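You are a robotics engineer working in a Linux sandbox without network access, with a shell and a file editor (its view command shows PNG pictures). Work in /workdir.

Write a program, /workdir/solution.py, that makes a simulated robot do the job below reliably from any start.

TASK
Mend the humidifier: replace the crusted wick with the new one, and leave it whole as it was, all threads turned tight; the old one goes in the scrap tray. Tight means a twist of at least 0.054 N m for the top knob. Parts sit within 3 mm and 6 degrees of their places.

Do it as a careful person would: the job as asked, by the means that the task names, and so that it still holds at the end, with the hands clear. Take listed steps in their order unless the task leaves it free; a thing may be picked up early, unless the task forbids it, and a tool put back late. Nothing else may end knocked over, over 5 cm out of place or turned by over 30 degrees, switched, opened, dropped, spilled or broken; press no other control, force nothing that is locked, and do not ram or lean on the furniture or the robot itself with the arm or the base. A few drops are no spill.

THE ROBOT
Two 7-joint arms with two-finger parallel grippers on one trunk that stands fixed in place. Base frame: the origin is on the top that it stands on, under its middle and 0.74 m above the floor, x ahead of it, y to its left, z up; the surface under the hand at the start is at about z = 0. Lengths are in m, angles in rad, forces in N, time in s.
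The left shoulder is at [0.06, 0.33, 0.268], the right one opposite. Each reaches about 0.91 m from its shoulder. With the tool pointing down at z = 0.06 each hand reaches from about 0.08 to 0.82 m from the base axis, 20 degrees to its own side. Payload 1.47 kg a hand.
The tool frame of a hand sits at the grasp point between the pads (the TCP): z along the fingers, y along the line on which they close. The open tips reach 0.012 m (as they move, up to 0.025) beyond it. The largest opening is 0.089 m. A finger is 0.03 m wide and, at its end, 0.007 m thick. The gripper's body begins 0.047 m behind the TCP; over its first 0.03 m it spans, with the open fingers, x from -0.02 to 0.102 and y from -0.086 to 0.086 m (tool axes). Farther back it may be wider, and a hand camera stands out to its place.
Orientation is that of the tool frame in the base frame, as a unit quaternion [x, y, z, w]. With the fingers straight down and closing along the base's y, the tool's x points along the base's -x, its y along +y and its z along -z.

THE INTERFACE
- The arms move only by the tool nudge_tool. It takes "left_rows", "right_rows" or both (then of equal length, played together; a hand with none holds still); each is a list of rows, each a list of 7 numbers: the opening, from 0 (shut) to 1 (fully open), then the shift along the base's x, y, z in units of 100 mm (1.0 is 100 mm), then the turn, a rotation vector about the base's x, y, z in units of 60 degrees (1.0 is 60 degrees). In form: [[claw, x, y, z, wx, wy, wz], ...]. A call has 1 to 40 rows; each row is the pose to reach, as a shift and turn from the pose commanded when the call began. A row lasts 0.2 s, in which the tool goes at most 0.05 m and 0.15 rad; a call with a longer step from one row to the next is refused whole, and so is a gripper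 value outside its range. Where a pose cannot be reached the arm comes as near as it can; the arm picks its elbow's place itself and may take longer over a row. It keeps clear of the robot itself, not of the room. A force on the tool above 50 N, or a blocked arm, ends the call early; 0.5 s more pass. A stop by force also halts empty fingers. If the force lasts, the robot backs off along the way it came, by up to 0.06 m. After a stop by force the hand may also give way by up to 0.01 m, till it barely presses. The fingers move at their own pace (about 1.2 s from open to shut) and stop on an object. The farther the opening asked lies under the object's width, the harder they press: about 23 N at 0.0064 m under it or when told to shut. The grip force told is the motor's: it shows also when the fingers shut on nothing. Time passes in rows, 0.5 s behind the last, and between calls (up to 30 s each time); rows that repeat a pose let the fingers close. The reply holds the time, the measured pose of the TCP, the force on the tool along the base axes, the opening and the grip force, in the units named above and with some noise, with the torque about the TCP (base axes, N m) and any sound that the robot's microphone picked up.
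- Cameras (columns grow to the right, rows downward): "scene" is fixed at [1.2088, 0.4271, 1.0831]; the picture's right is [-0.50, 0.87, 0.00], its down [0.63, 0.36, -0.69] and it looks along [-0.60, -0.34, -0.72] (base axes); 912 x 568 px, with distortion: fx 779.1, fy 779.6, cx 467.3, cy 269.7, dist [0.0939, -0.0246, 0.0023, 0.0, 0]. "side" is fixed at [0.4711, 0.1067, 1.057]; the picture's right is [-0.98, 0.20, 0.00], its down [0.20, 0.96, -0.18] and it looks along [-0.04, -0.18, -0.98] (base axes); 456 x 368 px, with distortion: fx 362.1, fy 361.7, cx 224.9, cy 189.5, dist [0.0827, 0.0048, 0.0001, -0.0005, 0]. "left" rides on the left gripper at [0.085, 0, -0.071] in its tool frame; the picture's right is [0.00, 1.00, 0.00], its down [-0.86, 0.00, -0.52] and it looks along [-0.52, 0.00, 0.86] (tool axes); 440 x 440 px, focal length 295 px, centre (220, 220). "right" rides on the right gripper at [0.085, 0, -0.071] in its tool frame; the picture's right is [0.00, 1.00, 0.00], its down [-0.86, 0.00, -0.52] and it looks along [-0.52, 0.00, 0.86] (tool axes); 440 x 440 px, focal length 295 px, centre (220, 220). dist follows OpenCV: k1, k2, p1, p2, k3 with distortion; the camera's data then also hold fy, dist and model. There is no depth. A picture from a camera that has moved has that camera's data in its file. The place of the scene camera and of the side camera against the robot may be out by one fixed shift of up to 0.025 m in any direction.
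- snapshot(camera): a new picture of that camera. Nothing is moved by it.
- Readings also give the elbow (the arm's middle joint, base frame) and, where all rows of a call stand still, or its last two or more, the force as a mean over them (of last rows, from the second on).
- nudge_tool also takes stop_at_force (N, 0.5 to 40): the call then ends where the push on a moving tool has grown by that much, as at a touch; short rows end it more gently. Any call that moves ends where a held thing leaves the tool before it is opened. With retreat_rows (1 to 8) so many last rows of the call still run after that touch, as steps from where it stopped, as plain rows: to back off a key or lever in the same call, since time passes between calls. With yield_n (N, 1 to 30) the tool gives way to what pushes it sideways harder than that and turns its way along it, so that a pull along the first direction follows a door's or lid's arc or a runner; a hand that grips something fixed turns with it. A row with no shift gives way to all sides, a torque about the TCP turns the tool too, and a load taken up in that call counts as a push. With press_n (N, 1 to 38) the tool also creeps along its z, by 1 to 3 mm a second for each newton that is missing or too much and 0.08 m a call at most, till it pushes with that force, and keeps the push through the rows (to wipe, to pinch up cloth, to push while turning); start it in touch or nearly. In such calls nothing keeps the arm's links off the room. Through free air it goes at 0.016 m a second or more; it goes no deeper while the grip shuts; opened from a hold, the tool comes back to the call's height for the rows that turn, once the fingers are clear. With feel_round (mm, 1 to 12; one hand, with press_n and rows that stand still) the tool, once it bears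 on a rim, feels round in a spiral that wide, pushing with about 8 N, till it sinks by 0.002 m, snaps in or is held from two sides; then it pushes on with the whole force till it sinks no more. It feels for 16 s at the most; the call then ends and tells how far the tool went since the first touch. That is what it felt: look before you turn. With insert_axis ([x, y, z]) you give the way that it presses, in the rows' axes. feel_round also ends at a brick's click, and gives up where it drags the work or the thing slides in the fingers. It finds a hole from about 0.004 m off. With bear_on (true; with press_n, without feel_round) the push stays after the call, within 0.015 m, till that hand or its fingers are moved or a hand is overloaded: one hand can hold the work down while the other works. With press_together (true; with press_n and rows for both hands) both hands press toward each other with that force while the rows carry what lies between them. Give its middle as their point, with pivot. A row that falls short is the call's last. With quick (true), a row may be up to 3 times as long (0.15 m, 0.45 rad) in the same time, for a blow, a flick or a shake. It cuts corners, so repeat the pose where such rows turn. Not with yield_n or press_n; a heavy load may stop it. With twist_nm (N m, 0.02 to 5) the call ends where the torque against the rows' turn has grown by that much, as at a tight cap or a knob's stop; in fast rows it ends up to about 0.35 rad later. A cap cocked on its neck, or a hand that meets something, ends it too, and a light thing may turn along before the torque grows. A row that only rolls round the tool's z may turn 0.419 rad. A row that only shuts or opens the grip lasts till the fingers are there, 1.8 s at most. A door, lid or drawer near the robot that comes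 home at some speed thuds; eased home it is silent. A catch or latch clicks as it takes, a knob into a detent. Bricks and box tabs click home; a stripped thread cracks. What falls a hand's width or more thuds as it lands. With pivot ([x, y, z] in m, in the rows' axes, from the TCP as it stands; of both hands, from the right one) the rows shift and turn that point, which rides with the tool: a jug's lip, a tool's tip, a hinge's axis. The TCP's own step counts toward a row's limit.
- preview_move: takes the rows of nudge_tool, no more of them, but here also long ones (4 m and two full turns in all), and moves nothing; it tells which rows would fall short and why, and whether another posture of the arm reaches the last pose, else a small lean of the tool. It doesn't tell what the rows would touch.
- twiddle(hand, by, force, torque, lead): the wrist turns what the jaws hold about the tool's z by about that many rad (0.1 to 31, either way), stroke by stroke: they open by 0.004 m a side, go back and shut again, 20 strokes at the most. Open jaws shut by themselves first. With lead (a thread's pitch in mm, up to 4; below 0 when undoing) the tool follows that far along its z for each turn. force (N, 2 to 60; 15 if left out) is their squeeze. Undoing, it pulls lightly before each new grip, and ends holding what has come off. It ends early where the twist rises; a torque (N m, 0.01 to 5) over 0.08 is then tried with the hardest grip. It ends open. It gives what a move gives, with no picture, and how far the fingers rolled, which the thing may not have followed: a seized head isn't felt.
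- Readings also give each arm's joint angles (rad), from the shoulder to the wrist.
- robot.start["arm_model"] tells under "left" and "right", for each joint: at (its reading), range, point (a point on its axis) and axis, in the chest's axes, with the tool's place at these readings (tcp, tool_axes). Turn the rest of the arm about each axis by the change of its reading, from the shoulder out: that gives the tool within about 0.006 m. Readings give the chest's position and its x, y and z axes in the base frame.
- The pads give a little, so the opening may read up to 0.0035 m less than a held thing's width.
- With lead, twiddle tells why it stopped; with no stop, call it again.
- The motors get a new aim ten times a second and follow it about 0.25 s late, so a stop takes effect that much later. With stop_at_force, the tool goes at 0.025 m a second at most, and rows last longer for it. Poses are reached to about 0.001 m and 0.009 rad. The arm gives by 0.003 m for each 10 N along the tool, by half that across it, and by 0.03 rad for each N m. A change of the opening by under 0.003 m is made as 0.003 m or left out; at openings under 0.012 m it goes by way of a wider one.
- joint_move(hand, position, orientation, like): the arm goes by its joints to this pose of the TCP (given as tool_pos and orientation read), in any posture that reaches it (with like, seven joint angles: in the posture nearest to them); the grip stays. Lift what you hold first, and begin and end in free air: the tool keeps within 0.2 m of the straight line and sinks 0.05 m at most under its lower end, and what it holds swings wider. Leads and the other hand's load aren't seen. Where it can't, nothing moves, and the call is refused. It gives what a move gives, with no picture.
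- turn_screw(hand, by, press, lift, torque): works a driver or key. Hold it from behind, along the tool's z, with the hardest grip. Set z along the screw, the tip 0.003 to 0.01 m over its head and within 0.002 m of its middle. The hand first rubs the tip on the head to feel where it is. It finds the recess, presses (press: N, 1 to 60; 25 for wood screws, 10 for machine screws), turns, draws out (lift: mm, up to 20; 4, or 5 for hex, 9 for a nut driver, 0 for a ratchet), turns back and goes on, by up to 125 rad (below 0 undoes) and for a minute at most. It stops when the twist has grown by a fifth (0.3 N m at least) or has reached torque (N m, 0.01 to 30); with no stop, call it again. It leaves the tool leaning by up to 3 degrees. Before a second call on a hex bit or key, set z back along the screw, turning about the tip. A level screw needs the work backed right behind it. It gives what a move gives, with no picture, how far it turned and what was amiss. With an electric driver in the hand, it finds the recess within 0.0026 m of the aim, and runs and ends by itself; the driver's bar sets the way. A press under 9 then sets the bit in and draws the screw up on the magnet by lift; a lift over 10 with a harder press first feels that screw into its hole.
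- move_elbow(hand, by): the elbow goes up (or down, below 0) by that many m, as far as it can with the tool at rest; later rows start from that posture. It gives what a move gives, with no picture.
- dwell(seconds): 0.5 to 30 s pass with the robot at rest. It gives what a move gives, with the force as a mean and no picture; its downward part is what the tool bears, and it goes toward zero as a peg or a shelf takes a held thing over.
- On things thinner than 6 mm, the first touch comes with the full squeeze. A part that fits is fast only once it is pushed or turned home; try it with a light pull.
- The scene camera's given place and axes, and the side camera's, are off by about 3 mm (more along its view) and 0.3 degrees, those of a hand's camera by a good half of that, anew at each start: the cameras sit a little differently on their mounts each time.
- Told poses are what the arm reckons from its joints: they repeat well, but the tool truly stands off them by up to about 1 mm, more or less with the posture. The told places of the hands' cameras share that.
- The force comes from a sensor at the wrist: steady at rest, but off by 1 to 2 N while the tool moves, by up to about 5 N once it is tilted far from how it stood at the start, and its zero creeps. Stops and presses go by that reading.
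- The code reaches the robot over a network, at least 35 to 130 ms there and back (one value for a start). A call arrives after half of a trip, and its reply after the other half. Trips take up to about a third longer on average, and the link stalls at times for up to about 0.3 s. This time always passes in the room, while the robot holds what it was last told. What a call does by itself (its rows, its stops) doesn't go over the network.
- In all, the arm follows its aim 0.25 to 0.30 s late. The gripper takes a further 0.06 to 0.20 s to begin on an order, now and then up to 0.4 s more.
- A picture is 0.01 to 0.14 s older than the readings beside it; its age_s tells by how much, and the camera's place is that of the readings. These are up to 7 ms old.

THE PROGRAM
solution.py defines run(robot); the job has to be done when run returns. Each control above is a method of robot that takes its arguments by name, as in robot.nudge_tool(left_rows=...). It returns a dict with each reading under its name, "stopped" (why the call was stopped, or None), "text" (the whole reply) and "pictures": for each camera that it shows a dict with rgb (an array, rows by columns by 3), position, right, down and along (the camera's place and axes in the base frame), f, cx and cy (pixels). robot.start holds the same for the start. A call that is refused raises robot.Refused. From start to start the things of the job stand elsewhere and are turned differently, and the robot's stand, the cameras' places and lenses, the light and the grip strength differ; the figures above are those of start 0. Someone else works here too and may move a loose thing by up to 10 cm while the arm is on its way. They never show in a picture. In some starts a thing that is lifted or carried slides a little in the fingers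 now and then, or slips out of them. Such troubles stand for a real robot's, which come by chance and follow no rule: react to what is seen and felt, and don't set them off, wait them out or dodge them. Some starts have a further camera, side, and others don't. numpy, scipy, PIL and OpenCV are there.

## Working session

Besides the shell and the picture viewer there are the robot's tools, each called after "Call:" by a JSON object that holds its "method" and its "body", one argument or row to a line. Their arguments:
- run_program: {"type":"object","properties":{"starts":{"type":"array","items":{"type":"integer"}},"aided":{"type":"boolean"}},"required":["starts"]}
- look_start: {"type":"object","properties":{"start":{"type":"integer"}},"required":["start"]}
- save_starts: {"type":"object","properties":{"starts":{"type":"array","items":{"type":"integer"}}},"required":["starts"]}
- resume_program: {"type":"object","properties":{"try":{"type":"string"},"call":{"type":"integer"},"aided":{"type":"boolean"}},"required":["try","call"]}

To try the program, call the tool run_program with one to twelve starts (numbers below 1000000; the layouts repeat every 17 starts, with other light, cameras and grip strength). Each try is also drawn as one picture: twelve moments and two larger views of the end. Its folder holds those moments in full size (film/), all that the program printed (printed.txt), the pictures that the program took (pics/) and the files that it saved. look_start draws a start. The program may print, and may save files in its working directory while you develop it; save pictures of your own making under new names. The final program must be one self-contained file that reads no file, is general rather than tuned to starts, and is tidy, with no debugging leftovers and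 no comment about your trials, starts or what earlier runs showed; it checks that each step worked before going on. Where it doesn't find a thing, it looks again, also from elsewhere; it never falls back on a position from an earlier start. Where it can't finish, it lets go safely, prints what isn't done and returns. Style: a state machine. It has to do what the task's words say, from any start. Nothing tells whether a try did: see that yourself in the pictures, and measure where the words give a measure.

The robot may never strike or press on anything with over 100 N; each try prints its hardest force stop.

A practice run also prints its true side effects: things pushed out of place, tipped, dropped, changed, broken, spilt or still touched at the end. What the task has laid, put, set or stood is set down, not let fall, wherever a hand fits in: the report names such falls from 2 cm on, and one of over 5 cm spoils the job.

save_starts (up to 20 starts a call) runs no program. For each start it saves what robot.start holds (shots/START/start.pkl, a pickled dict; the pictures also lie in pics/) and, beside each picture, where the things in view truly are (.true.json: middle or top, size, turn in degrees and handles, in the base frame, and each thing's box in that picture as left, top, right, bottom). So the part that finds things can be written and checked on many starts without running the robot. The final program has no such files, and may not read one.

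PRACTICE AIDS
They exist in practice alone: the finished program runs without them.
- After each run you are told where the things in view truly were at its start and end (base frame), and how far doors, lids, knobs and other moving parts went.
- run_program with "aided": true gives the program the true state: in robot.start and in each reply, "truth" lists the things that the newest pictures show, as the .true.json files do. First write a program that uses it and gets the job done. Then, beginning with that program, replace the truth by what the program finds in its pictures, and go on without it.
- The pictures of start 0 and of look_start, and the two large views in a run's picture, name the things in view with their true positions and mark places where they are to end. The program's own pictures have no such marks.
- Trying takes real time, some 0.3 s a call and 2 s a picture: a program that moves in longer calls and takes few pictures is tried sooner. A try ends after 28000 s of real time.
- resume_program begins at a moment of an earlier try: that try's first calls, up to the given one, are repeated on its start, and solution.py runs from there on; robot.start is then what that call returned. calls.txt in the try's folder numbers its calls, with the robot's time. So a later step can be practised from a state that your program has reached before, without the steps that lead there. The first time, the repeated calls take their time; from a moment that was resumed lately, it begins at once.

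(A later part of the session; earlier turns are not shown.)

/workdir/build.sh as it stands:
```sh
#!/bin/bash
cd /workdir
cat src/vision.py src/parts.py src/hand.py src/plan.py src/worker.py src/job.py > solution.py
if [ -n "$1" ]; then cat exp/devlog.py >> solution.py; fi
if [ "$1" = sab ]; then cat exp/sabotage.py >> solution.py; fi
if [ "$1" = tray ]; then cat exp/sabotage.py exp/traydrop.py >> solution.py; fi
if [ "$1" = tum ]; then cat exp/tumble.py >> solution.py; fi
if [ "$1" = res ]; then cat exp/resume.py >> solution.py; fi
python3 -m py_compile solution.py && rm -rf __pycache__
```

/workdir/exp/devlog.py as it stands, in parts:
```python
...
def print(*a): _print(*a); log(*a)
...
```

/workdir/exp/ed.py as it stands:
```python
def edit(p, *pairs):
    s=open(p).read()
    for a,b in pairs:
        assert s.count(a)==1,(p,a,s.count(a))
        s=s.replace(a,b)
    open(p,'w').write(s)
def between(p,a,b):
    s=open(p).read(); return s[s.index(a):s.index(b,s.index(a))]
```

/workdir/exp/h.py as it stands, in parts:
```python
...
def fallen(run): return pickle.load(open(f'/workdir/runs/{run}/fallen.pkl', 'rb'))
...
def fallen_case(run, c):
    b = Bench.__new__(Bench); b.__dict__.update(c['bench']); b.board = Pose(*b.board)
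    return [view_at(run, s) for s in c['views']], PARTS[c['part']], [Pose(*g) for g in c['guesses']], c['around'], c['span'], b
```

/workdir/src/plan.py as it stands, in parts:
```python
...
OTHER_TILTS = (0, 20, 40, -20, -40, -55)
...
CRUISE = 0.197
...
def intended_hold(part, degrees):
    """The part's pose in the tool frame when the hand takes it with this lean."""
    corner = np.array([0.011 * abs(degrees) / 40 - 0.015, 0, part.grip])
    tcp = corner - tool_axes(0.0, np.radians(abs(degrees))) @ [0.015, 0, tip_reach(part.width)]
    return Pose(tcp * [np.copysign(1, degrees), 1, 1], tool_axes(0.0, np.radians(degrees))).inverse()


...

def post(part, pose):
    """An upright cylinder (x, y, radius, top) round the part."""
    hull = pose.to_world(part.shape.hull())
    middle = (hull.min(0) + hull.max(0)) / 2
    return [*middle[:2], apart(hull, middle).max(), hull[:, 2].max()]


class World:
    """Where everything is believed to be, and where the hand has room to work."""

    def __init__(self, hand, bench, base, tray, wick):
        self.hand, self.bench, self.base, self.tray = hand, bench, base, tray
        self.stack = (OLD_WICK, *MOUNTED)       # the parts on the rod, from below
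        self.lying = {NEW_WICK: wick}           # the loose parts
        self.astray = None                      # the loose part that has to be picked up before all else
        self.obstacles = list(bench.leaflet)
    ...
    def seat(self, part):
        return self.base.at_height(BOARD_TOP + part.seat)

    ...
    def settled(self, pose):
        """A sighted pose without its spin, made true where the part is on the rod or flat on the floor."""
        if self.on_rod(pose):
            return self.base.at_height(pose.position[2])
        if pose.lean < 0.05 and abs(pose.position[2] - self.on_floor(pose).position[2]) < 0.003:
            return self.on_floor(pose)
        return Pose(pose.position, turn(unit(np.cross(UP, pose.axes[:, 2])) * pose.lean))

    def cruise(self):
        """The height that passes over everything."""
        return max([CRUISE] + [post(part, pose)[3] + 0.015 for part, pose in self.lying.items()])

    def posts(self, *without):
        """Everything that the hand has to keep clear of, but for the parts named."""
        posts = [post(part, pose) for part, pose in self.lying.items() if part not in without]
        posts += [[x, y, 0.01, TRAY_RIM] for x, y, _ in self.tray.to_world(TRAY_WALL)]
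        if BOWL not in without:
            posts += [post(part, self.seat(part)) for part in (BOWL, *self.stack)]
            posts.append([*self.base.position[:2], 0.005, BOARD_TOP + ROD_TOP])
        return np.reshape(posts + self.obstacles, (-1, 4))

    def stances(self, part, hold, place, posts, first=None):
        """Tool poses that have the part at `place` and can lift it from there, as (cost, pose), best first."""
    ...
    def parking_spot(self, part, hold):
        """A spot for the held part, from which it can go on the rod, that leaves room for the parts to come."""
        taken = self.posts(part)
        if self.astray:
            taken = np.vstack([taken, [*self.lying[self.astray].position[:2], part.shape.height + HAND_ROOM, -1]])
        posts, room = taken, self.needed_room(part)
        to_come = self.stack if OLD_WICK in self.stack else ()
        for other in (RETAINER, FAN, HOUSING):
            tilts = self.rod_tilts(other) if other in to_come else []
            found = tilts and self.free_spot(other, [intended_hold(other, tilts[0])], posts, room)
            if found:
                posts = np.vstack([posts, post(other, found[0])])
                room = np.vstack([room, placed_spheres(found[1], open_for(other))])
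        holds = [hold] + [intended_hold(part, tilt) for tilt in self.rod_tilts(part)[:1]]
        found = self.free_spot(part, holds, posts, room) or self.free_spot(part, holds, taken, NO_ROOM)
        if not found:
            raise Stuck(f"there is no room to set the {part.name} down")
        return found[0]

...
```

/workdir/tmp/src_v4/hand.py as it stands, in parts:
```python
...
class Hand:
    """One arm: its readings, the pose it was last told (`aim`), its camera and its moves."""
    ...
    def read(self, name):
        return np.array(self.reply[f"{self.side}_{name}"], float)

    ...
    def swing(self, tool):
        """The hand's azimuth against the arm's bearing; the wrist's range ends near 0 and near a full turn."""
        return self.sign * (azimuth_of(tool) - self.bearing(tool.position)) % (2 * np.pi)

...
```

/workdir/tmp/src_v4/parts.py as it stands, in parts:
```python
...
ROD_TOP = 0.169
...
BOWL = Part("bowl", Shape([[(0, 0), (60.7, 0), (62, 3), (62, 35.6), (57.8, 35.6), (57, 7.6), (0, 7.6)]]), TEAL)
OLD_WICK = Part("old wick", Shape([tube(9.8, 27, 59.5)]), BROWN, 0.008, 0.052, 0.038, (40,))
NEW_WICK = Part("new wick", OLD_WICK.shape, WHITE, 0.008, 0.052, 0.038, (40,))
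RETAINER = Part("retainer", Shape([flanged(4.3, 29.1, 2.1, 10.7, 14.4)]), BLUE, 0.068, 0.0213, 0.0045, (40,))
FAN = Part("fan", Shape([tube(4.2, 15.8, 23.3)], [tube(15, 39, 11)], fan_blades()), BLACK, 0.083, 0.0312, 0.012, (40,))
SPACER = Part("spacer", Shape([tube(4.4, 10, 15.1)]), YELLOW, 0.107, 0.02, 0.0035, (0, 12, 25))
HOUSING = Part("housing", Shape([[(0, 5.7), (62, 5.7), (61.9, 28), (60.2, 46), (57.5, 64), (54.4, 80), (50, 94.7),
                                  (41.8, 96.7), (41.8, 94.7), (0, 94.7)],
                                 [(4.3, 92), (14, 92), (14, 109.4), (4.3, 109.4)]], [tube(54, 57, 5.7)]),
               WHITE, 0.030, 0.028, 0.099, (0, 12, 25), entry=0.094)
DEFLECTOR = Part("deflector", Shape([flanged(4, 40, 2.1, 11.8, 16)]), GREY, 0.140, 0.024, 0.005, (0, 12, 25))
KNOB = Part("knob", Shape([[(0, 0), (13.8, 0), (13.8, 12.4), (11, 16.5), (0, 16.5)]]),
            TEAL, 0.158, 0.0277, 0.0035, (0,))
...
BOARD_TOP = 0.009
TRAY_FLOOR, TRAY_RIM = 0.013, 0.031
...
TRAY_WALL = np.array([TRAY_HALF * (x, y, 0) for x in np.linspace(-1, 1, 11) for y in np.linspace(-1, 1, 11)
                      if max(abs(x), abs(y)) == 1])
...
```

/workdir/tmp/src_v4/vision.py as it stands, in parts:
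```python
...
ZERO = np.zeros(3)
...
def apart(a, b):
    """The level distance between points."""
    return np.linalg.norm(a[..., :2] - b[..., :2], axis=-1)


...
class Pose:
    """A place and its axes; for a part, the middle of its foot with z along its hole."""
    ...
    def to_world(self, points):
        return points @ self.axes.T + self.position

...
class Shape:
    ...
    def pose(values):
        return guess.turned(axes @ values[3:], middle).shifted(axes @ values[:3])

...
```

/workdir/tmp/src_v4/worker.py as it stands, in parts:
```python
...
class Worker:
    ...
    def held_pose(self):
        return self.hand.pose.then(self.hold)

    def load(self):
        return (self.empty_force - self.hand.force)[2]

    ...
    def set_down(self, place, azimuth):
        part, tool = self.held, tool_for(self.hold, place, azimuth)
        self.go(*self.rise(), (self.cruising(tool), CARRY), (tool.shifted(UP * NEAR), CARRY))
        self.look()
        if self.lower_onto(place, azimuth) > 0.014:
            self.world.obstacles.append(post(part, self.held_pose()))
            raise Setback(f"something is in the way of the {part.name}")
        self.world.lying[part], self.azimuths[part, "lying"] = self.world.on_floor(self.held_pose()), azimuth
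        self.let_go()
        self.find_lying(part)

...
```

```bash
cd /workdir && python3 - <<'EOF'
exec(open('exp/ed.py').read())
edit('src/plan.py',
(between('src/plan.py','def post(part, pose):','class World'),
'''def posts_round(part, pose):
    """Two upright cylinders (x, y, radius, top): one round the part's wide body, one round its hub."""
    hull, posts = part.shape.hull(), []
    wide = apart(hull, ZERO) > part.shape.radius / 2
    for points in (pose.to_world(hull[wide]), pose.to_world(hull[~wide])):
        middle = (points.min(0) + points.max(0)) / 2
        posts.append([*middle[:2], apart(points, middle).max(), points[:, 2].max()])
    return posts


'''),
('''        return max([CRUISE] + [post(part, pose)[3] + 0.015 for part, pose in self.lying.items()])
''','''        tops = [pose.to_world(part.shape.hull())[:, 2].max() for part, pose in self.lying.items()]
        return max([CRUISE] + [top + 0.015 for top in tops])
'''),
('''        posts = [post(part, pose) for part, pose in self.lying.items() if part not in without]
        posts += [[x, y, 0.01, TRAY_RIM] for x, y, _ in self.tray.to_world(TRAY_WALL)]
        if BOWL not in without:
            posts += [post(part, self.seat(part)) for part in (BOWL, *self.stack)]
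            posts.append([*self.base.position[:2], 0.005, BOARD_TOP + ROD_TOP])
        return np.reshape(posts + self.obstacles, (-1, 4))
''','''        things = [(part, pose) for part, pose in self.lying.items() if part not in without]
        posts = [[x, y, 0.01, TRAY_RIM] for x, y, _ in self.tray.to_world(TRAY_WALL)]
        if BOWL not in without:
            things += [(part, self.seat(part)) for part in (BOWL, *self.stack)]
            posts.append([*self.base.position[:2], 0.005, BOARD_TOP + ROD_TOP])
        return np.vstack(posts + self.obstacles + [posts_round(*thing) for thing in things])
'''),
('''np.vstack([posts, post(other, found[0])])''','''np.vstack([posts, posts_round(other, found[0])])'''))
edit('src/worker.py',
('''self.world.obstacles.append(post(part, self.held_pose()))''','''self.world.obstacles += posts_round(part, self.held_pose())'''))
EOF
timeout 500 python3 exp/t_plan.py > tmp/plan_new2.txt 2>&1; diff <(sed 's/ t[0-9.]*$//' tmp/plan_new.txt) <(sed 's/ t[0-9.]*$//' tmp/plan_new2.txt) | grep '^>' | cut -c1-230
cat > tmp/t3.py <<'EOF'
exec(open('/workdir/exp/h.py').read())
run='029_start78'; c=fallen(run)[-1]
rb=type('R',(),{'start':pickle.load(open('shots/10/start.pkl','rb'))})
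h=Hand(rb,'right'); views,part,g,around,span,b=fallen_case(run,c); p=Pose(*c['out'])
w=World(h,b,Pose([.368,.009,.009]),Pose([.566,-.029,.013]),Pose([0,0,0])); w.stack=(NEW_WICK,)
w.lying={OLD_WICK:Pose([.597,-.054,.013]),RETAINER:w.settled(p),FAN:Pose([.346,-.17,0]),SPACER:Pose([.39,.13,.009]),HOUSING:Pose([.496,-.2,0]),DEFLECTOR:Pose([.215,-.039,.009]),KNOB:Pose([.465,.13,.009])}
for t in (40,*OTHER_TILTS): print(t,[(round(c,3),round(np.degrees(h.swing(x)))) for c,x in w.stances(RETAINER,intended_hold(RETAINER,t),w.lying[RETAINER],w.posts(RETAINER))])
EOF
python3 tmp/t3.py
```

```text
> 4 spare -0.013 shift 0.050 | kno t0 45>45 d0.19 | def t0 45>45 d0.32 | hou t12 45>45 d0.15 | spa t0 45>45 d0.10 | fan t40 45>35 d0.27 | ret t40 45>45 d0.21 | rod 45 c0.000 | tray 45 c0.000 | new 45 c0.000
> 7 spare 0.113 | kno t0 45>58 d0.14 | def t0 45>45 d0.28 | hou t0 45>45 d0.29 | spa t0 45>35 d0.15 | fan t40 45>35 d0.24 | ret t40 45>72 d0.16 | rod 45 c0.000 | tray 45 c0.000 | new 45 c0.000
> 9 spare 0.089 | kno t0 45>45 d0.15 | def t0 45>45 d0.34 | hou t0 45>45 d0.33 | spa t0 45>45 d0.11 | fan t40 45>45 d0.15 | ret t40 45>45 d0.17 | rod 45 c0.000 | tray 35 c0.004 | new 72 c0.018
> 11 spare -0.025 shift 0.058 | kno t0 45>45 d0.16 | def t0 45>45 d0.25 | hou t12 45>45 d0.38 | spa t0 45>35 d0.13 | fan t40 45>58 d0.15 | ret t40 45>35 d0.22 | rod 45 c0.000 | tray 45 c0.000 | new 45 c0.000
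> 12 spare 0.010 shift 0.030 | kno t0 45>45 d0.29 | def t0 45>45 d0.40 | hou t12 45>45 d0.33 | spa t0 45>35 d0.14 | fan t40 45>35 d0.26 | ret t40 45>45 d0.15 | rod 45 c0.000 | tray 45 c0.000 | new 45 c0.000
40 [(np.float64(0.016), 46), (np.float64(0.018), 59), (np.float64(0.021), 35), (np.float64(0.024), 73), (np.float64(0.028), 126), (np.float64(0.029), 89), (np.float64(0.03), 151), (np.float64(0.031), 106), (np.float64(0.033), 25), (np.float64(0.039), 175)]
0 [(np.float64(0.019), 45), (np.float64(0.021), 58), (np.float64(0.023), 35), (np.float64(0.031), 105), (np.float64(0.033), 150), (np.float64(0.035), 25), (np.float64(0.036), 175)]
20 [(np.float64(0.017), 45), (np.float64(0.018), 58), (np.float64(0.021), 35), (np.float64(0.026), 72), (np.float64(0.03), 105), (np.float64(0.031), 150), (np.float64(0.032), 125), (np.float64(0.033), 175), (np.float64(0.034), 25)]
40 [(np.float64(0.016), 46), (np.float64(0.018), 59), (np.float64(0.021), 35), (np.float64(0.024), 73), (np.float64(0.028), 126), (np.float64(0.029), 89), (np.float64(0.03), 151), (np.float64(0.031), 106), (np.float64(0.033), 25), (np.float64(0.039), 175)]
-20 [(np.float64(0.024), 34), (np.float64(0.028), 87), (np.float64(0.03), 150), (np.float64(0.031), 25), (np.float64(0.031), 104), (np.float64(0.034), 124), (np.float64(0.034), 175)]
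-40 [(np.float64(0.029), 149), (np.float64(0.032), 124), (np.float64(0.036), 175)]
-55 [(np.float64(0.031), 149)]
```

```bash
cd /workdir && cat exp/mkresume.py | head -40; grep -n "== recover" runs/029_start78/log.txt runs/029_start80/log.txt | cut -c1-120
```

```text
"""mkresume.py run:call:part ... -> exp/resume.py, a shim that rebuilds the job's state at those moments"""
exec(open('/workdir/exp/h.py').read())
import base64, zlib
cases=[]
for arg in sys.argv[1:]:
    run,call,name=arg.split(':'); call=int(call); name=name.replace('_',' '); start=int(run.split('start')[1])
    files=sorted(glob.glob(f'runs/{run}/pics/*_left.json')+glob.glob(f'runs/{run}/pics/*_right.json'))[:4]; vs=[]
    for f in files:
        pic=load(f[:-5]); v=View(pic,None,finger_mask(pic,.0888)); v.mat_tone=mat_tone(v); vs.append(v)
    b=Bench(vs); tray=search_tray(vs,b.board.position,.42); S=[s for s in sights(run) if s['pic']<=call]
    log=open(f'runs/{run}/log.txt').read(); m=re.findall(r'mount mm \[(.*?)\] mrad \[(.*?)\]',log)[-1]
    mount=[np.array(x.split(),float)/1000 for x in m]
    base=[s for s in S if s['part']=='humidifier' and s['edges']>.7][-1]['pose'][0]
    head=re.search(r'== recover call %d t(\d+) .* stack=(\d)'%call,log); n=int(head[2])
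    old=not any(s['part']=='old wick' and 'measure_hold' in s['why'] for s in S)
    stack=(['old wick' if old else 'new wick']+[p.name for p in MOUNTED])[:n]
    lying={p:[s for s in S if s['part']==p and s['edges']>.6][-1]['pose'][0] for p in PARTS if p not in stack and any(s['part']==p for s in S)}
    st=pickle.load(open(f'shots/{start%17}/start.pkl','rb'))
    first=[s for s in S if s['part']=='humidifier' and s['edges']>.7][0]['pose'][0]
    t=float(open(f'runs/{run}/calls.txt').read().split('\n')[call-1].split()[1])
    L=lambda x: np.asarray(x).tolist()
    cases.append(dict(t=t,bench={k:L(v) for k,v in dict(b.__dict__,board=b.board.position,axes=b.board.axes,cells=0).items()},tray=(L(tray.position),L(tray.axes)),mount=L(mount),base=L(base),stack=stack,lying={k:L(v) for k,v in lying.items()},astray=name,
        model={k:st[k] for k in ('arm_model','chest position')},home=L(first) if '== bring_closer' in log else None,mat=L(S[-1]['mat'])))
    print(run,t,stack,{k:v*1000 for k,v in lying.items()})
blob=base64.b64encode(zlib.compress(pickle.dumps(cases))).decode()
open('exp/resume.py','w').write('''
import base64, zlib
CASES = pickle.loads(zlib.decompress(base64.b64decode(%r)))
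def survey(self):
    r = self.robot; c = min(CASES, key=lambda c: abs(c['t'] - r.start['time_s'])); P = {p.name: p for p in (OLD_WICK, *ASSEMBLY)}
    for k, v in c['model'].items(): r.start.setdefault(k, v)
    b = Bench.__new__(Bench); b.__dict__.update({k: np.array(v) if isinstance(v, list) else v for k, v in c['bench'].items()}); b.board = Pose(b.board, b.axes)
    b.cells = lattice(np.arange(0, 1, b.CELL), np.arange(-0.5, 0.5, b.CELL))
    h = self.hand = Hand(r, 'left' if b.free_side == 1 else 'right'); h.mat_tone = np.array(c['mat']); h.claw = h.opening / FULL_OPENING
    h.camera = CAMERA.then(Pose(c['mount'][0], turn(c['mount'][1]))); self.calibrated, self.tight = True, False
    w = self.world = World(h, b, Pose(c['base']).at_height(BOARD_TOP), Pose(c['tray'][0], np.array(c['tray'][1])), None)
    w.stack = tuple(P[n] for n in c['stack']); w.lying = {P[n]: w.on_floor(Pose(v)) for n, v in c['lying'].items()}; w.astray = P[c['astray']]
    w.lying[w.astray] = w.on_floor(h.pose)
    self.home = c['home'] and np.array([*c['home'][:2], BOARD_TOP]); self.worker = Worker(h, w); DEV['job'] = self
    if not DEV['truth']: DEV['truth'] = r.snapshot(camera='scene').get('truth', [])
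runs/029_start78/log.txt:189:== recover call 154 t241 cpu9 held=None stack=0
runs/029_start78/log.txt:250:== recover call 202 t307 cpu14 held=None stack=1
runs/029_start80/log.txt:173:== recover call 142 t232 cpu7 held=None stack=2
runs/029_start80/log.txt:369:== recover call 301 t466 cpu28 held=None stack=3
runs/029_start80/log.txt:470:== recover call 383 t578 cpu35 held=None stack=6
runs/029_start80/log.txt:494:== recover call 403 t614 cpu40 held=None stack=6
runs/029_start80/log.txt:518:== recover call 423 t648 cpu45 held=None stack=6
runs/029_start80/log.txt:542:== recover call 443 t686 cpu50 held=None stack=6
runs/029_start80/log.txt:566:== recover call 463 t719 cpu55 held=None stack=6
runs/029_start80/log.txt:590:== recover call 483 t754 cpu60 held=None stack=6
```

```bash
cd /workdir && python3 exp/mkresume.py 029_start78:202:retainer 029_start80:383:knob 2>&1 | cut -c1-200 && tail -n +16 exp/resume.py | cut -c1-200 && ./build.sh res && sed -n '202p' runs/029_start78/calls.txt | cut -c1-100
```

```text
029_start78 306.9 ['new wick'] {'old wick': array([597.4, -54.9,  13.1]), 'retainer': array([353.1,   7.2, 209.4]), 'fan': array([ 345.8, -170.3,    0.2]), 'spacer': array([390.5, 130.1,   8.9]), 'hou
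029_start80 578.3 ['new wick', 'retainer', 'fan', 'spacer', 'housing', 'deflector'] {'old wick': array([379.6,  90.2,  13.5]), 'knob': array([ 269.8, -109.8,   -0. ])}
    return self.recover
Job.survey = survey
_decide = Job.decide
def decide(self):
    if not self.world.astray and not self.worker.held: return print('RECOVERED')
    return _decide(self)
Job.decide = decide
202 306.9 s nudge_tool
```

Call:
{"method": "resume_program", "body": {
  "try": "029_start80",
  "call": 383,
  "aided": true
}}

```text
start 80: the program ran to its end; ended at 789 s after 113 calls; force stops 0; side effects: none; picture: runs/030_start80/film.png
truly, at the start (base frame, m): humidifier water bowl middle [0.603, -0.065, 0.094], turned -152.0 degrees; new wick middle [0.555, 0.065, 0.039], turned 109.0 degrees; fan cartridge middle [0.602, -0.065, 0.104], turned -152.0 degrees; humidifier housing middle [0.603, -0.065, 0.094], turned -152.0 degrees; air deflector middle [0.603, -0.065, 0.157], turned -152.0 degrees; top knob middle [0.603, -0.065, 0.176], turned -152.0 degrees; scrap top [0.39, 0.093, 0.013], turned -178.0 degrees; humidifier leaflet middle [0.577, -0.286, 0.133], turned 177.0 degrees; scrap tray middle [0.39, 0.093, 0.02], turned -178.0 degrees
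truly, at the end (base frame, m): humidifier water bowl middle [0.572, -0.069, 0.094], turned -157.0 degrees; new wick middle [0.572, -0.07, 0.047], turned 94.0 degrees; wick retainer middle [0.572, -0.069, 0.085], turned -159.0 degrees; fan cartridge middle [0.572, -0.068, 0.104], turned 93.0 degrees; fan spacer middle [0.572, -0.069, 0.124], turned -168.0 degrees; humidifier housing middle [0.572, -0.069, 0.094], turned -159.0 degrees; air deflector middle [0.572, -0.069, 0.157], turned -158.0 degrees; top knob middle [0.572, -0.069, 0.176], turned 180.0 degrees; crusted wick middle [0.38, 0.09, 0.043], turned -149.0 degrees; scrap top [0.389, 0.093, 0.013], turned -178.0 degrees; humidifier project board middle [0.598, 0.016, 0.005], turned -178.0 degrees; humidifier leaflet middle [0.577, -0.286, 0.133], turned 177.0 degrees; scrap tray middle [0.389, 0.093, 0.02], turned -178.0 degrees
   ASTRAY truth knob {'centre': [0.277, -0.15, 0.009], 'tilt': 180, 'foot_top_z': [0.0, 0.019]} last [ 269.9 -109.7    0. ]
Setback: the knob had toppled.
   ASTRAY truth knob {'centre': [0.553, 0.065, 0.023], 'tilt': 90, 'foot_top_z': [0.006, 0.041]} last [559.6  73.7   9. ]
Setback: the knob had toppled.
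   ASTRAY truth knob {'centre': [0.563, 0.079, 0.018], 'tilt': 0, 'foot_top_z': [0.009, 0.028]} last [564.   78.6   9. ]
RECOVERED
END t 789.0 calls 113 cpu 15.764702639
```

Call:
{"method": "resume_program", "body": {
  "try": "029_start78",
  "call": 202,
  "aided": true
}}

```text
start 78: the program ran to its end; ended at 351 s after 33 calls; force stops 0; side effects: hu old wick was dropped, not set down; picture: runs/031_start78/film.png
truly, at the start (base frame, m): humidifier water bowl middle [0.366, 0.009, 0.094], turned 34.0 degrees; new wick middle [0.587, 0.118, 0.039], turned 81.0 degrees; wick retainer middle [0.366, 0.009, 0.085], turned 34.0 degrees; fan cartridge middle [0.367, 0.009, 0.104], turned 34.0 degrees; humidifier housing middle [0.366, 0.009, 0.094], turned 34.0 degrees; air deflector middle [0.366, 0.009, 0.157], turned 34.0 degrees; top knob middle [0.366, 0.009, 0.176], turned 34.0 degrees; scrap top [0.566, -0.029, 0.013], turned 0.0 degrees; humidifier leaflet middle [0.395, 0.345, 0.133], turned 1.0 degrees; humidifier project board middle [0.36, 0.055, 0.005], turned 0.0 degrees
truly, at the end (base frame, m): humidifier water bowl middle [0.368, 0.009, 0.094], turned 36.0 degrees; new wick middle [0.367, 0.008, 0.047], turned 89.0 degrees; wick retainer middle [0.367, 0.008, 0.085], turned 44.0 degrees; fan cartridge middle [0.346, -0.17, 0.012], turned 17.0 degrees; fan spacer middle [0.39, 0.13, 0.017], turned 54.0 degrees; humidifier housing middle [0.496, -0.2, 0.055], turned 5.0 degrees; air deflector middle [0.215, -0.039, 0.018], turned 52.0 degrees; top knob middle [0.465, 0.13, 0.018], turned 75.0 degrees; crusted wick middle [0.597, -0.054, 0.043], turned 15.0 degrees; scrap top [0.566, -0.029, 0.013], turned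 0.0 degrees; humidifier project board middle [0.36, 0.055, 0.005], turned 0.0 degrees; scrap tray middle [0.566, -0.029, 0.02], turned 0.0 degrees; humidifier leaflet middle [0.395, 0.345, 0.133], turned 1.0 degrees
   ASTRAY truth retainer {'centre': [0.245, -0.006, 0.019], 'tilt': 5, 'foot_top_z': [0.008, 0.03]} last [314.9   5.9   9. ]
RECOVERED
END t 351.1 calls 33 cpu 4.56280446
```

```bash
cd /workdir && ./build.sh && rm -rf tmp/src_v5 && cp -r src tmp/src_v5
grep -nE "SAB|DEV|truth|open\(|pickle|print\(" solution.py; awk 'length>120{print "long: "FNR}' solution.py; wc -l solution.py
python3 - <<'EOF'
import ast, collections, builtins
src=open('/workdir/solution.py').read(); tree=ast.parse(src)
used=collections.Counter()
for n in ast.walk(tree):
    if isinstance(n,ast.Name) and isinstance(n.ctx,ast.Load): used[n.id]+=1
    if isinstance(n,ast.Attribute) and isinstance(n.ctx,ast.Load): used[n.attr]+=1
defined=set()
for n in ast.walk(tree):
    if isinstance(n,(ast.FunctionDef,ast.ClassDef)):
        defined.add(n.name)
        if not used[n.name] and not n.name.startswith('__'): print('unused def',n.name)
    if isinstance(n,ast.alias):
        defined.add(n.asname or n.name)
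        if not used[n.asname or n.name]: print('unused import',n.name)
    if isinstance(n,ast.Name) and isinstance(n.ctx,ast.Store):
        defined.add(n.id)
        if not used[n.id] and n.id!='_': print('unused name',n.id,n.lineno)
    if isinstance(n,ast.Attribute) and isinstance(n.ctx,ast.Store) and not used[n.attr]: print('unused attr',n.attr)
    if isinstance(n,ast.arg): defined.add(n.arg)
    if isinstance(n,ast.ExceptHandler) and n.name: defined.add(n.name)
for f in ast.walk(tree):
    if isinstance(f,ast.FunctionDef):
        st={n.id for n in ast.walk(f) if isinstance(n,ast.Name) and isinstance(n.ctx,ast.Store)}|{a.arg for a in f.args.args}
        ld={n.id for n in ast.walk(f) if isinstance(n,ast.Name) and isinstance(n.ctx,ast.Load)}
        for x in st-ld-{'_','self'}: print('unused local',f.name,x)
for n in ast.walk(tree):
    if isinstance(n,ast.Name) and n.id not in defined and not hasattr(builtins,n.id): print('undefined',n.id,n.lineno)
EOF
```

```text
1776:        print("The humidifier has its new wick and is closed tight; the old wick is in the scrap tray.")
1807:        print(f"The job is not done, as {reason}.")
1811:                print(f" - {item}")
1821:            print(f"Setback: {setback}.")
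1828 solution.py
unused def run
```

Call:
{"method": "run_program", "body": {
  "starts": [83,84,85,86,87,88,89,90,91,92,93,94]
}}

```text
start 83: the program ran to its end; ended at 585 s after 386 calls; force stops 0; side effects: none; picture: runs/032_start83/film.png
truly, at the start (base frame, m): humidifier water bowl middle [0.614, -0.089, 0.094], turned -150.0 degrees; new wick middle [0.461, -0.137, 0.039], turned -1.0 degrees; fan cartridge middle [0.614, -0.089, 0.104], turned -150.0 degrees; fan spacer middle [0.614, -0.089, 0.124], turned -150.0 degrees; humidifier housing middle [0.614, -0.089, 0.094], turned -150.0 degrees; air deflector middle [0.614, -0.089, 0.157], turned -150.0 degrees; top knob middle [0.614, -0.089, 0.176], turned -150.0 degrees; scrap top [0.386, 0.066, 0.013], turned 179.0 degrees; scrap tray middle [0.386, 0.066, 0.02], turned 179.0 degrees; humidifier project board middle [0.589, -0.023, 0.005], turned 179.0 degrees; humidifier leaflet middle [0.607, -0.311, 0.133], turned 179.0 degrees
truly, at the end (base frame, m): humidifier water bowl middle [0.614, -0.089, 0.094], turned -150.0 degrees; new wick middle [0.613, -0.089, 0.047], turned 11.0 degrees; fan cartridge middle [0.613, -0.089, 0.104], turned -155.0 degrees; fan spacer middle [0.614, -0.089, 0.124], turned -154.0 degrees; humidifier housing middle [0.614, -0.089, 0.094], turned -153.0 degrees; air deflector middle [0.614, -0.089, 0.157], turned -151.0 degrees; top knob middle [0.614, -0.089, 0.176], turned 51.0 degrees; crusted wick middle [0.384, 0.066, 0.043], turned -142.0 degrees; scrap top [0.386, 0.066, 0.013], turned 179.0 degrees; scrap tray middle [0.386, 0.066, 0.02], turned 179.0 degrees; humidifier project board middle [0.589, -0.023, 0.005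], turned 179.0 degrees
The humidifier has its new wick and is closed tight; the old wick is in the scrap tray.

start 84: the program ran to its end; ended at 607 s after 395 calls; force stops 0; side effects: none; picture: runs/032_start84/film.png
truly, at the start (base frame, m): humidifier water bowl middle [0.528, -0.018, 0.094], turned -167.0 degrees; new wick middle [0.389, -0.132, 0.039], turned 80.0 degrees; fan cartridge middle [0.528, -0.018, 0.104], turned -167.0 degrees; humidifier housing middle [0.528, -0.018, 0.094], turned -167.0 degrees; air deflector middle [0.528, -0.018, 0.157], turned -167.0 degrees; top knob middle [0.528, -0.018, 0.176], turned -167.0 degrees; scrap top [0.375, 0.079, 0.013], turned 174.0 degrees; scrap tray middle [0.375, 0.079, 0.02], turned 174.0 degrees; humidifier project board middle [0.57, -0.025, 0.005], turned 174.0 degrees; humidifier leaflet middle [0.585, -0.338, 0.133], turned 178.0 degrees
truly, at the end (base frame, m): humidifier water bowl middle [0.534, -0.016, 0.094], turned -177.0 degrees; new wick middle [0.533, -0.016, 0.047], turned 88.0 degrees; wick retainer middle [0.534, -0.015, 0.085], turned 176.0 degrees; fan cartridge middle [0.534, -0.015, 0.104], turned -179.0 degrees; humidifier housing middle [0.535, -0.016, 0.094], turned -177.0 degrees; air deflector middle [0.535, -0.016, 0.157], turned -168.0 degrees; top knob middle [0.534, -0.016, 0.176], turned 39.0 degrees; crusted wick middle [0.368, 0.08, 0.043], turned -169.0 degrees; scrap top [0.375, 0.079, 0.013], turned 174.0 degrees; scrap tray middle [0.375, 0.079, 0.02], turned 174.0 degrees; humidifier project board middle [0.571, -0.026, 0.005], turned 174.0 degrees; humidifier leaflet middle [0.585, -0.338, 0.133], turned 178.0 degrees
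Setback: the retainer has slipped from the fingers.
Setback: the fingers missed the housing.
Setback: the housing is not in its place.
The humidifier has its new wick and is closed tight; the old wick is in the scrap tray.

start 85: the program ran to its end; ended at 592 s after 375 calls; force stops 0; side effects: none; picture: runs/032_start85/film.png
truly, at the start (base frame, m): humidifier water bowl middle [0.479, 0.002, 0.094], turned 177.0 degrees; new wick middle [0.264, -0.163, 0.039], turned 168.0 degrees; fan cartridge middle [0.479, 0.002, 0.104], turned 177.0 degrees; humidifier housing middle [0.479, 0.002, 0.094], turned 177.0 degrees; air deflector middle [0.479, 0.002, 0.157], turned 177.0 degrees; top knob middle [0.479, 0.002, 0.176], turned 177.0 degrees; scrap top [0.283, 0.055, 0.013], turned -180.0 degrees; scrap tray middle [0.283, 0.055, 0.02], turned -180.0 degrees; humidifier project board middle [0.488, -0.029, 0.005], turned -180.0 degrees; humidifier leaflet middle [0.617, -0.32, 0.133], turned -177.0 degrees
truly, at the end (base frame, m): humidifier water bowl middle [0.486, 0.002, 0.094], turned 173.0 degrees; new wick middle [0.486, 0.002, 0.047], turned -162.0 degrees; fan cartridge middle [0.485, 0.001, 0.104], turned 169.0 degrees; humidifier housing middle [0.486, 0.001, 0.094], turned 172.0 degrees; air deflector middle [0.486, 0.001, 0.157], turned 170.0 degrees; top knob middle [0.486, 0.002, 0.176], turned 74.0 degrees; crusted wick middle [0.283, 0.056, 0.043], turned 165.0 degrees; scrap top [0.284, 0.054, 0.013], turned -180.0 degrees; scrap tray middle [0.284, 0.054, 0.02], turned -180.0 degrees; humidifier project board middle [0.489, -0.03, 0.005], turned -180.0 degrees
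Setback: the fingers missed the retainer.
Setback: the retainer is not in its place.
The humidifier has its new wick and is closed tight; the old wick is in the scrap tray.

start 86: the program ran to its end; ended at 619 s after 383 calls; force stops 0; side effects: none; picture: runs/032_start86/film.png
truly, at the start (base frame, m): humidifier water bowl middle [0.642, -0.007, 0.094], turned -146.0 degrees; new wick middle [0.381, -0.048, 0.039], turned -121.0 degrees; fan cartridge middle [0.641, -0.007, 0.104], turned -146.0 degrees; fan spacer middle [0.642, -0.007, 0.124], turned -146.0 degrees; humidifier housing middle [0.642, -0.007, 0.094], turned -146.0 degrees; air deflector middle [0.642, -0.007, 0.157], turned -146.0 degrees; top knob middle [0.642, -0.007, 0.176], turned -146.0 degrees; scrap top [0.424, 0.059, 0.013], turned -177.0 degrees; humidifier leaflet middle [0.559, -0.338, 0.133], turned 179.0 degrees; scrap tray middle [0.424, 0.059, 0.02], turned -177.0 degrees; humidifier project board middle [0.633, -0.015, 0.005], turned -177.0 degrees
truly, at the end (base frame, m): humidifier water bowl middle [0.643, -0.003, 0.094], turned -146.0 degrees; new wick middle [0.642, -0.003, 0.047], turned -99.0 degrees; fan cartridge middle [0.642, -0.003, 0.104], turned -148.0 degrees; fan spacer middle [0.643, -0.003, 0.124], turned -148.0 degrees; humidifier housing middle [0.643, -0.003, 0.094], turned -148.0 degrees; air deflector middle [0.643, -0.003, 0.157], turned -147.0 degrees; top knob middle [0.643, -0.003, 0.176], turned 60.0 degrees; crusted wick middle [0.413, 0.057, 0.043], turned -153.0 degrees; scrap top [0.424, 0.059, 0.013], turned -177.0 degrees; scrap tray middle [0.424, 0.059, 0.02], turned -177.0 degrees; humidifier project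 board middle [0.633, -0.015, 0.005], turned -177.0 degrees; humidifier leaflet middle [0.559, -0.338, 0.133], turned 179.0 degrees
Setback: the retainer is not in its place.
The humidifier has its new wick and is closed tight; the old wick is in the scrap tray.

start 87: the program ran to its end; ended at 545 s after 348 calls; force stops 0; side effects: none; picture: runs/032_start87/film.png
truly, at the start (base frame, m): humidifier water bowl middle [0.356, 0.006, 0.094], turned 14.0 degrees; new wick middle [0.622, 0.127, 0.039], turned 157.0 degrees; wick retainer middle [0.356, 0.006, 0.085], turned 14.0 degrees; fan cartridge middle [0.357, 0.006, 0.104], turned 14.0 degrees; humidifier housing middle [0.356, 0.006, 0.094], turned 14.0 degrees; air deflector middle [0.356, 0.006, 0.157], turned 14.0 degrees; top knob middle [0.356, 0.006, 0.176], turned 14.0 degrees; scrap top [0.604, -0.047, 0.013], turned -2.0 degrees; humidifier project board middle [0.402, 0.045, 0.005], turned -2.0 degrees; humidifier leaflet middle [0.407, 0.339, 0.133], turned -1.0 degrees; scrap tray middle [0.604, -0.047, 0.02], turned -2.0 degrees
truly, at the end (base frame, m): humidifier water bowl middle [0.358, 0.005, 0.094], turned 13.0 degrees; new wick middle [0.358, 0.006, 0.047], turned 164.0 degrees; wick retainer middle [0.358, 0.004, 0.085], turned 20.0 degrees; fan cartridge middle [0.359, 0.004, 0.104], turned 17.0 degrees; fan spacer middle [0.358, 0.004, 0.124], turned 15.0 degrees; humidifier housing middle [0.358, 0.004, 0.094], turned 14.0 degrees; air deflector middle [0.359, 0.005, 0.157], turned 16.0 degrees; top knob middle [0.358, 0.005, 0.176], turned 58.0 degrees; crusted wick middle [0.606, -0.049, 0.043], turned -30.0 degrees; scrap top [0.604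, -0.047, 0.013], turned -2.0 degrees; scrap tray middle [0.604, -0.047, 0.02], turned -2.0 degrees; humidifier leaflet middle [0.407, 0.339, 0.133], turned -1.0 degrees; humidifier project board middle [0.402, 0.045, 0.005], turned -2.0 degrees
The humidifier has its new wick and is closed tight; the old wick is in the scrap tray.

start 88: the program ran to its end; ended at 589 s after 367 calls; force stops 0; side effects: none; picture: runs/032_start88/film.png
truly, at the start (base frame, m): humidifier water bowl middle [0.574, 0.044, 0.094], turned 177.0 degrees; new wick middle [0.377, -0.127, 0.039], turned 32.0 degrees; fan cartridge middle [0.574, 0.045, 0.104], turned 177.0 degrees; fan spacer middle [0.574, 0.044, 0.124], turned 177.0 degrees; humidifier housing middle [0.574, 0.044, 0.094], turned 177.0 degrees; air deflector middle [0.574, 0.044, 0.157], turned 177.0 degrees; top knob middle [0.574, 0.044, 0.176], turned 177.0 degrees; scrap top [0.404, 0.097, 0.013], turned -179.0 degrees; scrap tray middle [0.404, 0.097, 0.02], turned -179.0 degrees
truly, at the end (base frame, m): humidifier water bowl middle [0.574, 0.044, 0.094], turned 177.0 degrees; new wick middle [0.576, 0.044, 0.047], turned 60.0 degrees; fan cartridge middle [0.574, 0.044, 0.104], turned -166.0 degrees; fan spacer middle [0.574, 0.044, 0.124], turned 179.0 degrees; humidifier housing middle [0.575, 0.044, 0.094], turned 177.0 degrees; air deflector middle [0.574, 0.044, 0.157], turned 178.0 degrees; top knob middle [0.574, 0.044, 0.176], turned 31.0 degrees; crusted wick middle [0.404, 0.094, 0.043], turned 173.0 degrees; scrap top [0.404, 0.097, 0.013], turned -179.0 degrees; scrap tray middle [0.404, 0.097, 0.02], turned -179.0 degrees; humidifier project board middle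 [0.61, 0.014, 0.005], turned -179.0 degrees
The humidifier has its new wick and is closed tight; the old wick is in the scrap tray.

start 89: the program ran to its end; ended at 593 s after 384 calls; force stops 0; side effects: none; picture: runs/032_start89/film.png
truly, at the start (base frame, m): humidifier water bowl middle [0.621, -0.083, 0.094], turned 167.0 degrees; new wick middle [0.496, 0.05, 0.039], turned 94.0 degrees; fan cartridge middle [0.62, -0.082, 0.104], turned 167.0 degrees; humidifier housing middle [0.621, -0.083, 0.094], turned 167.0 degrees; air deflector middle [0.621, -0.083, 0.157], turned 167.0 degrees; top knob middle [0.621, -0.083, 0.176], turned 167.0 degrees; scrap top [0.336, 0.082, 0.013], turned 180.0 degrees; scrap tray middle [0.336, 0.082, 0.02], turned 180.0 degrees; humidifier leaflet middle [0.581, -0.288, 0.133], turned 178.0 degrees; humidifier project board middle [0.541, -0.004, 0.005], turned 180.0 degrees
truly, at the end (base frame, m): humidifier water bowl middle [0.616, -0.083, 0.094], turned 167.0 degrees; new wick middle [0.617, -0.083, 0.047], turned 77.0 degrees; fan cartridge middle [0.616, -0.083, 0.104], turned 170.0 degrees; humidifier housing middle [0.616, -0.083, 0.094], turned 168.0 degrees; air deflector middle [0.616, -0.083, 0.157], turned 168.0 degrees; top knob middle [0.616, -0.083, 0.176], turned 14.0 degrees; crusted wick middle [0.326, 0.082, 0.043], turned 163.0 degrees; scrap top [0.336, 0.082, 0.013], turned 180.0 degrees; scrap tray middle [0.336, 0.082, 0.02], turned 180.0 degrees; humidifier project board middle [0.541, -0.004, 0.005], turned 180.0 degrees
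The humidifier has its new wick and is closed tight; the old wick is in the scrap tray.

start 90: the program ran to its end; ended at 588 s after 371 calls; force stops 0; side effects: none; picture: runs/032_start90/film.png
truly, at the start (base frame, m): humidifier water bowl middle [0.667, -0.085, 0.094], turned -137.0 degrees; new wick middle [0.505, -0.108, 0.039], turned 67.0 degrees; wick retainer middle [0.667, -0.085, 0.085], turned -137.0 degrees; fan cartridge middle [0.666, -0.085, 0.104], turned -137.0 degrees; humidifier housing middle [0.667, -0.085, 0.094], turned -137.0 degrees; air deflector middle [0.667, -0.085, 0.157], turned -137.0 degrees; top knob middle [0.667, -0.085, 0.176], turned -137.0 degrees; scrap top [0.388, 0.085, 0.013], turned 180.0 degrees; scrap tray middle [0.388, 0.085, 0.02], turned 180.0 degrees; humidifier leaflet middle [0.578, -0.29, 0.133], turned -179.0 degrees; humidifier project board middle [0.592, -0.001, 0.005], turned 180.0 degrees
truly, at the end (base frame, m): humidifier water bowl middle [0.669, -0.083, 0.094], turned -136.0 degrees; new wick middle [0.668, -0.083, 0.047], turned 80.0 degrees; wick retainer middle [0.669, -0.082, 0.085], turned -136.0 degrees; fan cartridge middle [0.668, -0.083, 0.104], turned -137.0 degrees; humidifier housing middle [0.669, -0.082, 0.094], turned -136.0 degrees; air deflector middle [0.669, -0.083, 0.157], turned -136.0 degrees; top knob middle [0.669, -0.083, 0.176], turned 69.0 degrees; crusted wick middle [0.389, 0.084, 0.043], turned -130.0 degrees; scrap top [0.388, 0.085, 0.013], turned 180.0 degrees; scrap tray middle [0.388, 0.085, 0.02], turned 180.0 degrees; humidifier project board middle [0.592, -0.001, 0.005], turned 180.0 degrees
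The humidifier has its new wick and is closed tight; the old wick is in the scrap tray.

start 91: the program ran to its end; ended at 527 s after 341 calls; force stops 0; side effects: none; picture: runs/032_start91/film.png
truly, at the start (base frame, m): humidifier water bowl middle [0.432, 0.012, 0.094], turned 9.0 degrees; new wick middle [0.611, 0.187, 0.039], turned 26.0 degrees; wick retainer middle [0.432, 0.012, 0.085], turned 9.0 degrees; fan cartridge middle [0.433, 0.012, 0.104], turned 9.0 degrees; humidifier housing middle [0.432, 0.012, 0.094], turned 9.0 degrees; air deflector middle [0.432, 0.012, 0.157], turned 9.0 degrees; top knob middle [0.432, 0.012, 0.176], turned 9.0 degrees; scrap top [0.63, -0.031, 0.013], turned 2.0 degrees; humidifier leaflet middle [0.401, 0.337, 0.133], turned 0.0 degrees; humidifier project board middle [0.422, 0.047, 0.005], turned 2.0 degrees; scrap tray middle [0.63, -0.031, 0.02], turned 2.0 degrees
truly, at the end (base frame, m): humidifier water bowl middle [0.433, 0.013, 0.094], turned 9.0 degrees; new wick middle [0.434, 0.013, 0.047], turned 14.0 degrees; fan cartridge middle [0.434, 0.014, 0.104], turned 10.0 degrees; humidifier housing middle [0.434, 0.014, 0.094], turned 9.0 degrees; air deflector middle [0.433, 0.014, 0.157], turned 10.0 degrees; top knob middle [0.433, 0.013, 0.176], turned 25.0 degrees; crusted wick middle [0.628, -0.027, 0.043], turned -33.0 degrees; scrap top [0.63, -0.03, 0.013], turned 2.0 degrees; scrap tray middle [0.63, -0.03, 0.02], turned 2.0 degrees; humidifier leaflet middle [0.401, 0.337, 0.133], turned 0.0 degrees; humidifier project board middle [0.422, 0.047, 0.005], turned 2.0 degrees
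The humidifier has its new wick and is closed tight; the old wick is in the scrap tray.

start 92: the program ran to its end; ended at 597 s after 368 calls; force stops 0; side effects: none; picture: runs/032_start92/film.png
truly, at the start (base frame, m): humidifier water bowl middle [0.503, -0.015, 0.094], turned 151.0 degrees; new wick middle [0.334, -0.152, 0.039], turned -36.0 degrees; wick retainer middle [0.503, -0.015, 0.085], turned 151.0 degrees; fan cartridge middle [0.502, -0.014, 0.104], turned 151.0 degrees; humidifier housing middle [0.503, -0.015, 0.094], turned 151.0 degrees; air deflector middle [0.503, -0.015, 0.157], turned 151.0 degrees; top knob middle [0.503, -0.015, 0.176], turned 151.0 degrees; scrap top [0.333, 0.053, 0.013], turned -176.0 degrees; humidifier leaflet middle [0.504, -0.344, 0.133], turned 179.0 degrees; scrap tray middle [0.333, 0.053, 0.02], turned -176.0 degrees; humidifier project board middle [0.543, -0.019, 0.005], turned -176.0 degrees
truly, at the end (base frame, m): humidifier water bowl middle [0.508, -0.013, 0.094], turned 150.0 degrees; new wick middle [0.507, -0.013, 0.047], turned -14.0 degrees; wick retainer middle [0.508, -0.013, 0.085], turned 149.0 degrees; fan cartridge middle [0.508, -0.013, 0.104], turned 134.0 degrees; humidifier housing middle [0.509, -0.013, 0.094], turned 150.0 degrees; air deflector middle [0.509, -0.013, 0.157], turned 150.0 degrees; top knob middle [0.508, -0.013, 0.176], turned 32.0 degrees; crusted wick middle [0.333, 0.053, 0.043], turned 145.0 degrees; scrap top [0.334, 0.052, 0.013], turned -176.0 degrees; scrap tray middle [0.334, 0.052, 0.02], turned -176.0 degrees; humidifier project board middle [0.544, -0.019, 0.005], turned -176.0 degrees; humidifier leaflet middle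 [0.504, -0.344, 0.133], turned 179.0 degrees
The humidifier has its new wick and is closed tight; the old wick is in the scrap tray.

start 93: the program ran to its end; ended at 606 s after 400 calls; force stops 0; side effects: none; picture: runs/032_start93/film.png
truly, at the start (base frame, m): humidifier water bowl middle [0.549, -0.101, 0.094], turned 176.0 degrees; new wick middle [0.307, -0.157, 0.039], turned 169.0 degrees; fan cartridge middle [0.548, -0.1, 0.104], turned 176.0 degrees; humidifier housing middle [0.549, -0.101, 0.094], turned 176.0 degrees; air deflector middle [0.549, -0.101, 0.157], turned 176.0 degrees; top knob middle [0.549, -0.101, 0.176], turned 176.0 degrees; scrap top [0.322, 0.065, 0.013], turned 179.0 degrees; humidifier leaflet middle [0.513, -0.328, 0.133], turned -179.0 degrees; scrap tray middle [0.322, 0.065, 0.02], turned 179.0 degrees; humidifier project board middle [0.526, -0.023, 0.005], turned 179.0 degrees
truly, at the end (base frame, m): humidifier water bowl middle [0.551, -0.101, 0.094], turned 174.0 degrees; new wick middle [0.551, -0.1, 0.047], turned -173.0 degrees; fan cartridge middle [0.551, -0.1, 0.104], turned 168.0 degrees; humidifier housing middle [0.552, -0.101, 0.094], turned 175.0 degrees; air deflector middle [0.551, -0.101, 0.157], turned -171.0 degrees; top knob middle [0.551, -0.101, 0.176], turned 12.0 degrees; crusted wick middle [0.321, 0.064, 0.043], turned 172.0 degrees; scrap top [0.322, 0.064, 0.013], turned 179.0 degrees; scrap tray middle [0.322, 0.064, 0.02], turned 179.0 degrees; humidifier project board middle [0.526, -0.024, 0.005], turned 179.0 degrees; humidifier leaflet middle [0.513, -0.328, 0.133], turned -179.0 degrees
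Setback: the fingers missed the deflector.
Setback: the deflector is not in its place.
The humidifier has its new wick and is closed tight; the old wick is in the scrap tray.

start 94: the program ran to its end; ended at 569 s after 350 calls; force stops 0; side effects: none; picture: runs/032_start94/film.png
truly, at the start (base frame, m): humidifier water bowl middle [0.461, 0.1, 0.094], turned -39.0 degrees; new wick middle [0.649, 0.073, 0.039], turned -137.0 degrees; wick retainer middle [0.461, 0.1, 0.085], turned -39.0 degrees; fan cartridge middle [0.461, 0.1, 0.104], turned -39.0 degrees; humidifier housing middle [0.461, 0.1, 0.094], turned -39.0 degrees; air deflector middle [0.461, 0.1, 0.157], turned -39.0 degrees; top knob middle [0.461, 0.1, 0.176], turned -39.0 degrees; scrap top [0.63, -0.062, 0.013], turned 0.0 degrees; humidifier leaflet middle [0.402, 0.329, 0.133], turned -4.0 degrees; humidifier project board middle [0.424, 0.021, 0.005], turned 0.0 degrees; scrap tray middle [0.63, -0.062, 0.02], turned 0.0 degrees
truly, at the end (base frame, m): humidifier water bowl middle [0.46, 0.101, 0.094], turned -39.0 degrees; new wick middle [0.459, 0.102, 0.047], turned -103.0 degrees; fan cartridge middle [0.46, 0.101, 0.104], turned -39.0 degrees; humidifier housing middle [0.459, 0.101, 0.094], turned -43.0 degrees; air deflector middle [0.459, 0.101, 0.157], turned -40.0 degrees; top knob middle [0.46, 0.101, 0.176], turned -171.0 degrees; crusted wick middle [0.626, -0.061, 0.043], turned -51.0 degrees; scrap top [0.63, -0.062, 0.013], turned 0.0 degrees; scrap tray middle [0.63, -0.062, 0.02], turned 0.0 degrees; humidifier leaflet middle [0.402, 0.329, 0.133], turned -4.0 degrees; humidifier project board middle [0.424, 0.021, 0.005],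 turned 0.0 degrees
The humidifier has its new wick and is closed tight; the old wick is in the scrap tray.
```

```bash
cd /workdir; ls runs/032_start84 runs/032_start84/film; tail -12 runs/032_start84/calls.txt | cut -c1-140
python3 - <<'EOF'
import cv2, glob, numpy as np
ims=[]
for s in range(83,95):
    f=sorted(glob.glob(f'/workdir/runs/032_start{s}/film/*'))
    f=[x for x in f if x.endswith('.png') or x.endswith('.jpg')]
    im=cv2.imread(f[-1]); im=cv2.resize(im,(480,int(480*im.shape[0]/im.shape[1])),interpolation=cv2.INTER_AREA)
    im=cv2.copyMakeBorder(im,0,max(0,320-im.shape[0]),0,0,0)[:320]
    cv2.putText(im,str(s),(5,22),0,.8,(0,255,255),2); ims.append(im)
cv2.imwrite('/workdir/tmp/ends.png',np.vstack([np.hstack(ims[i:i+4]) for i in range(0,12,4)]))
EOF
```

```text
runs/032_start84:
calls.txt
film
film.png
pics
printed.txt
solution.py

runs/032_start84/film:
00_0s.png
01_24s.png
02_57s.png
03_78s.png
04_104s.png
05_148s.png
06_186s.png
07_261s.png
08_326s.png
09_405s.png
10_565s.png
11_607s.png
384 592.7 s nudge_tool
385 594.7 s nudge_tool
386 597.3 s nudge_tool
387 598.3 s nudge_tool
388 599.4 s nudge_tool
389 601.8 s nudge_tool
390 601.9 s snapshot
391 604.4 s nudge_tool
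392 604.4 s snapshot
393 606.5 s nudge_tool
394 606.5 s snapshot
395 606.6 s snapshot
```

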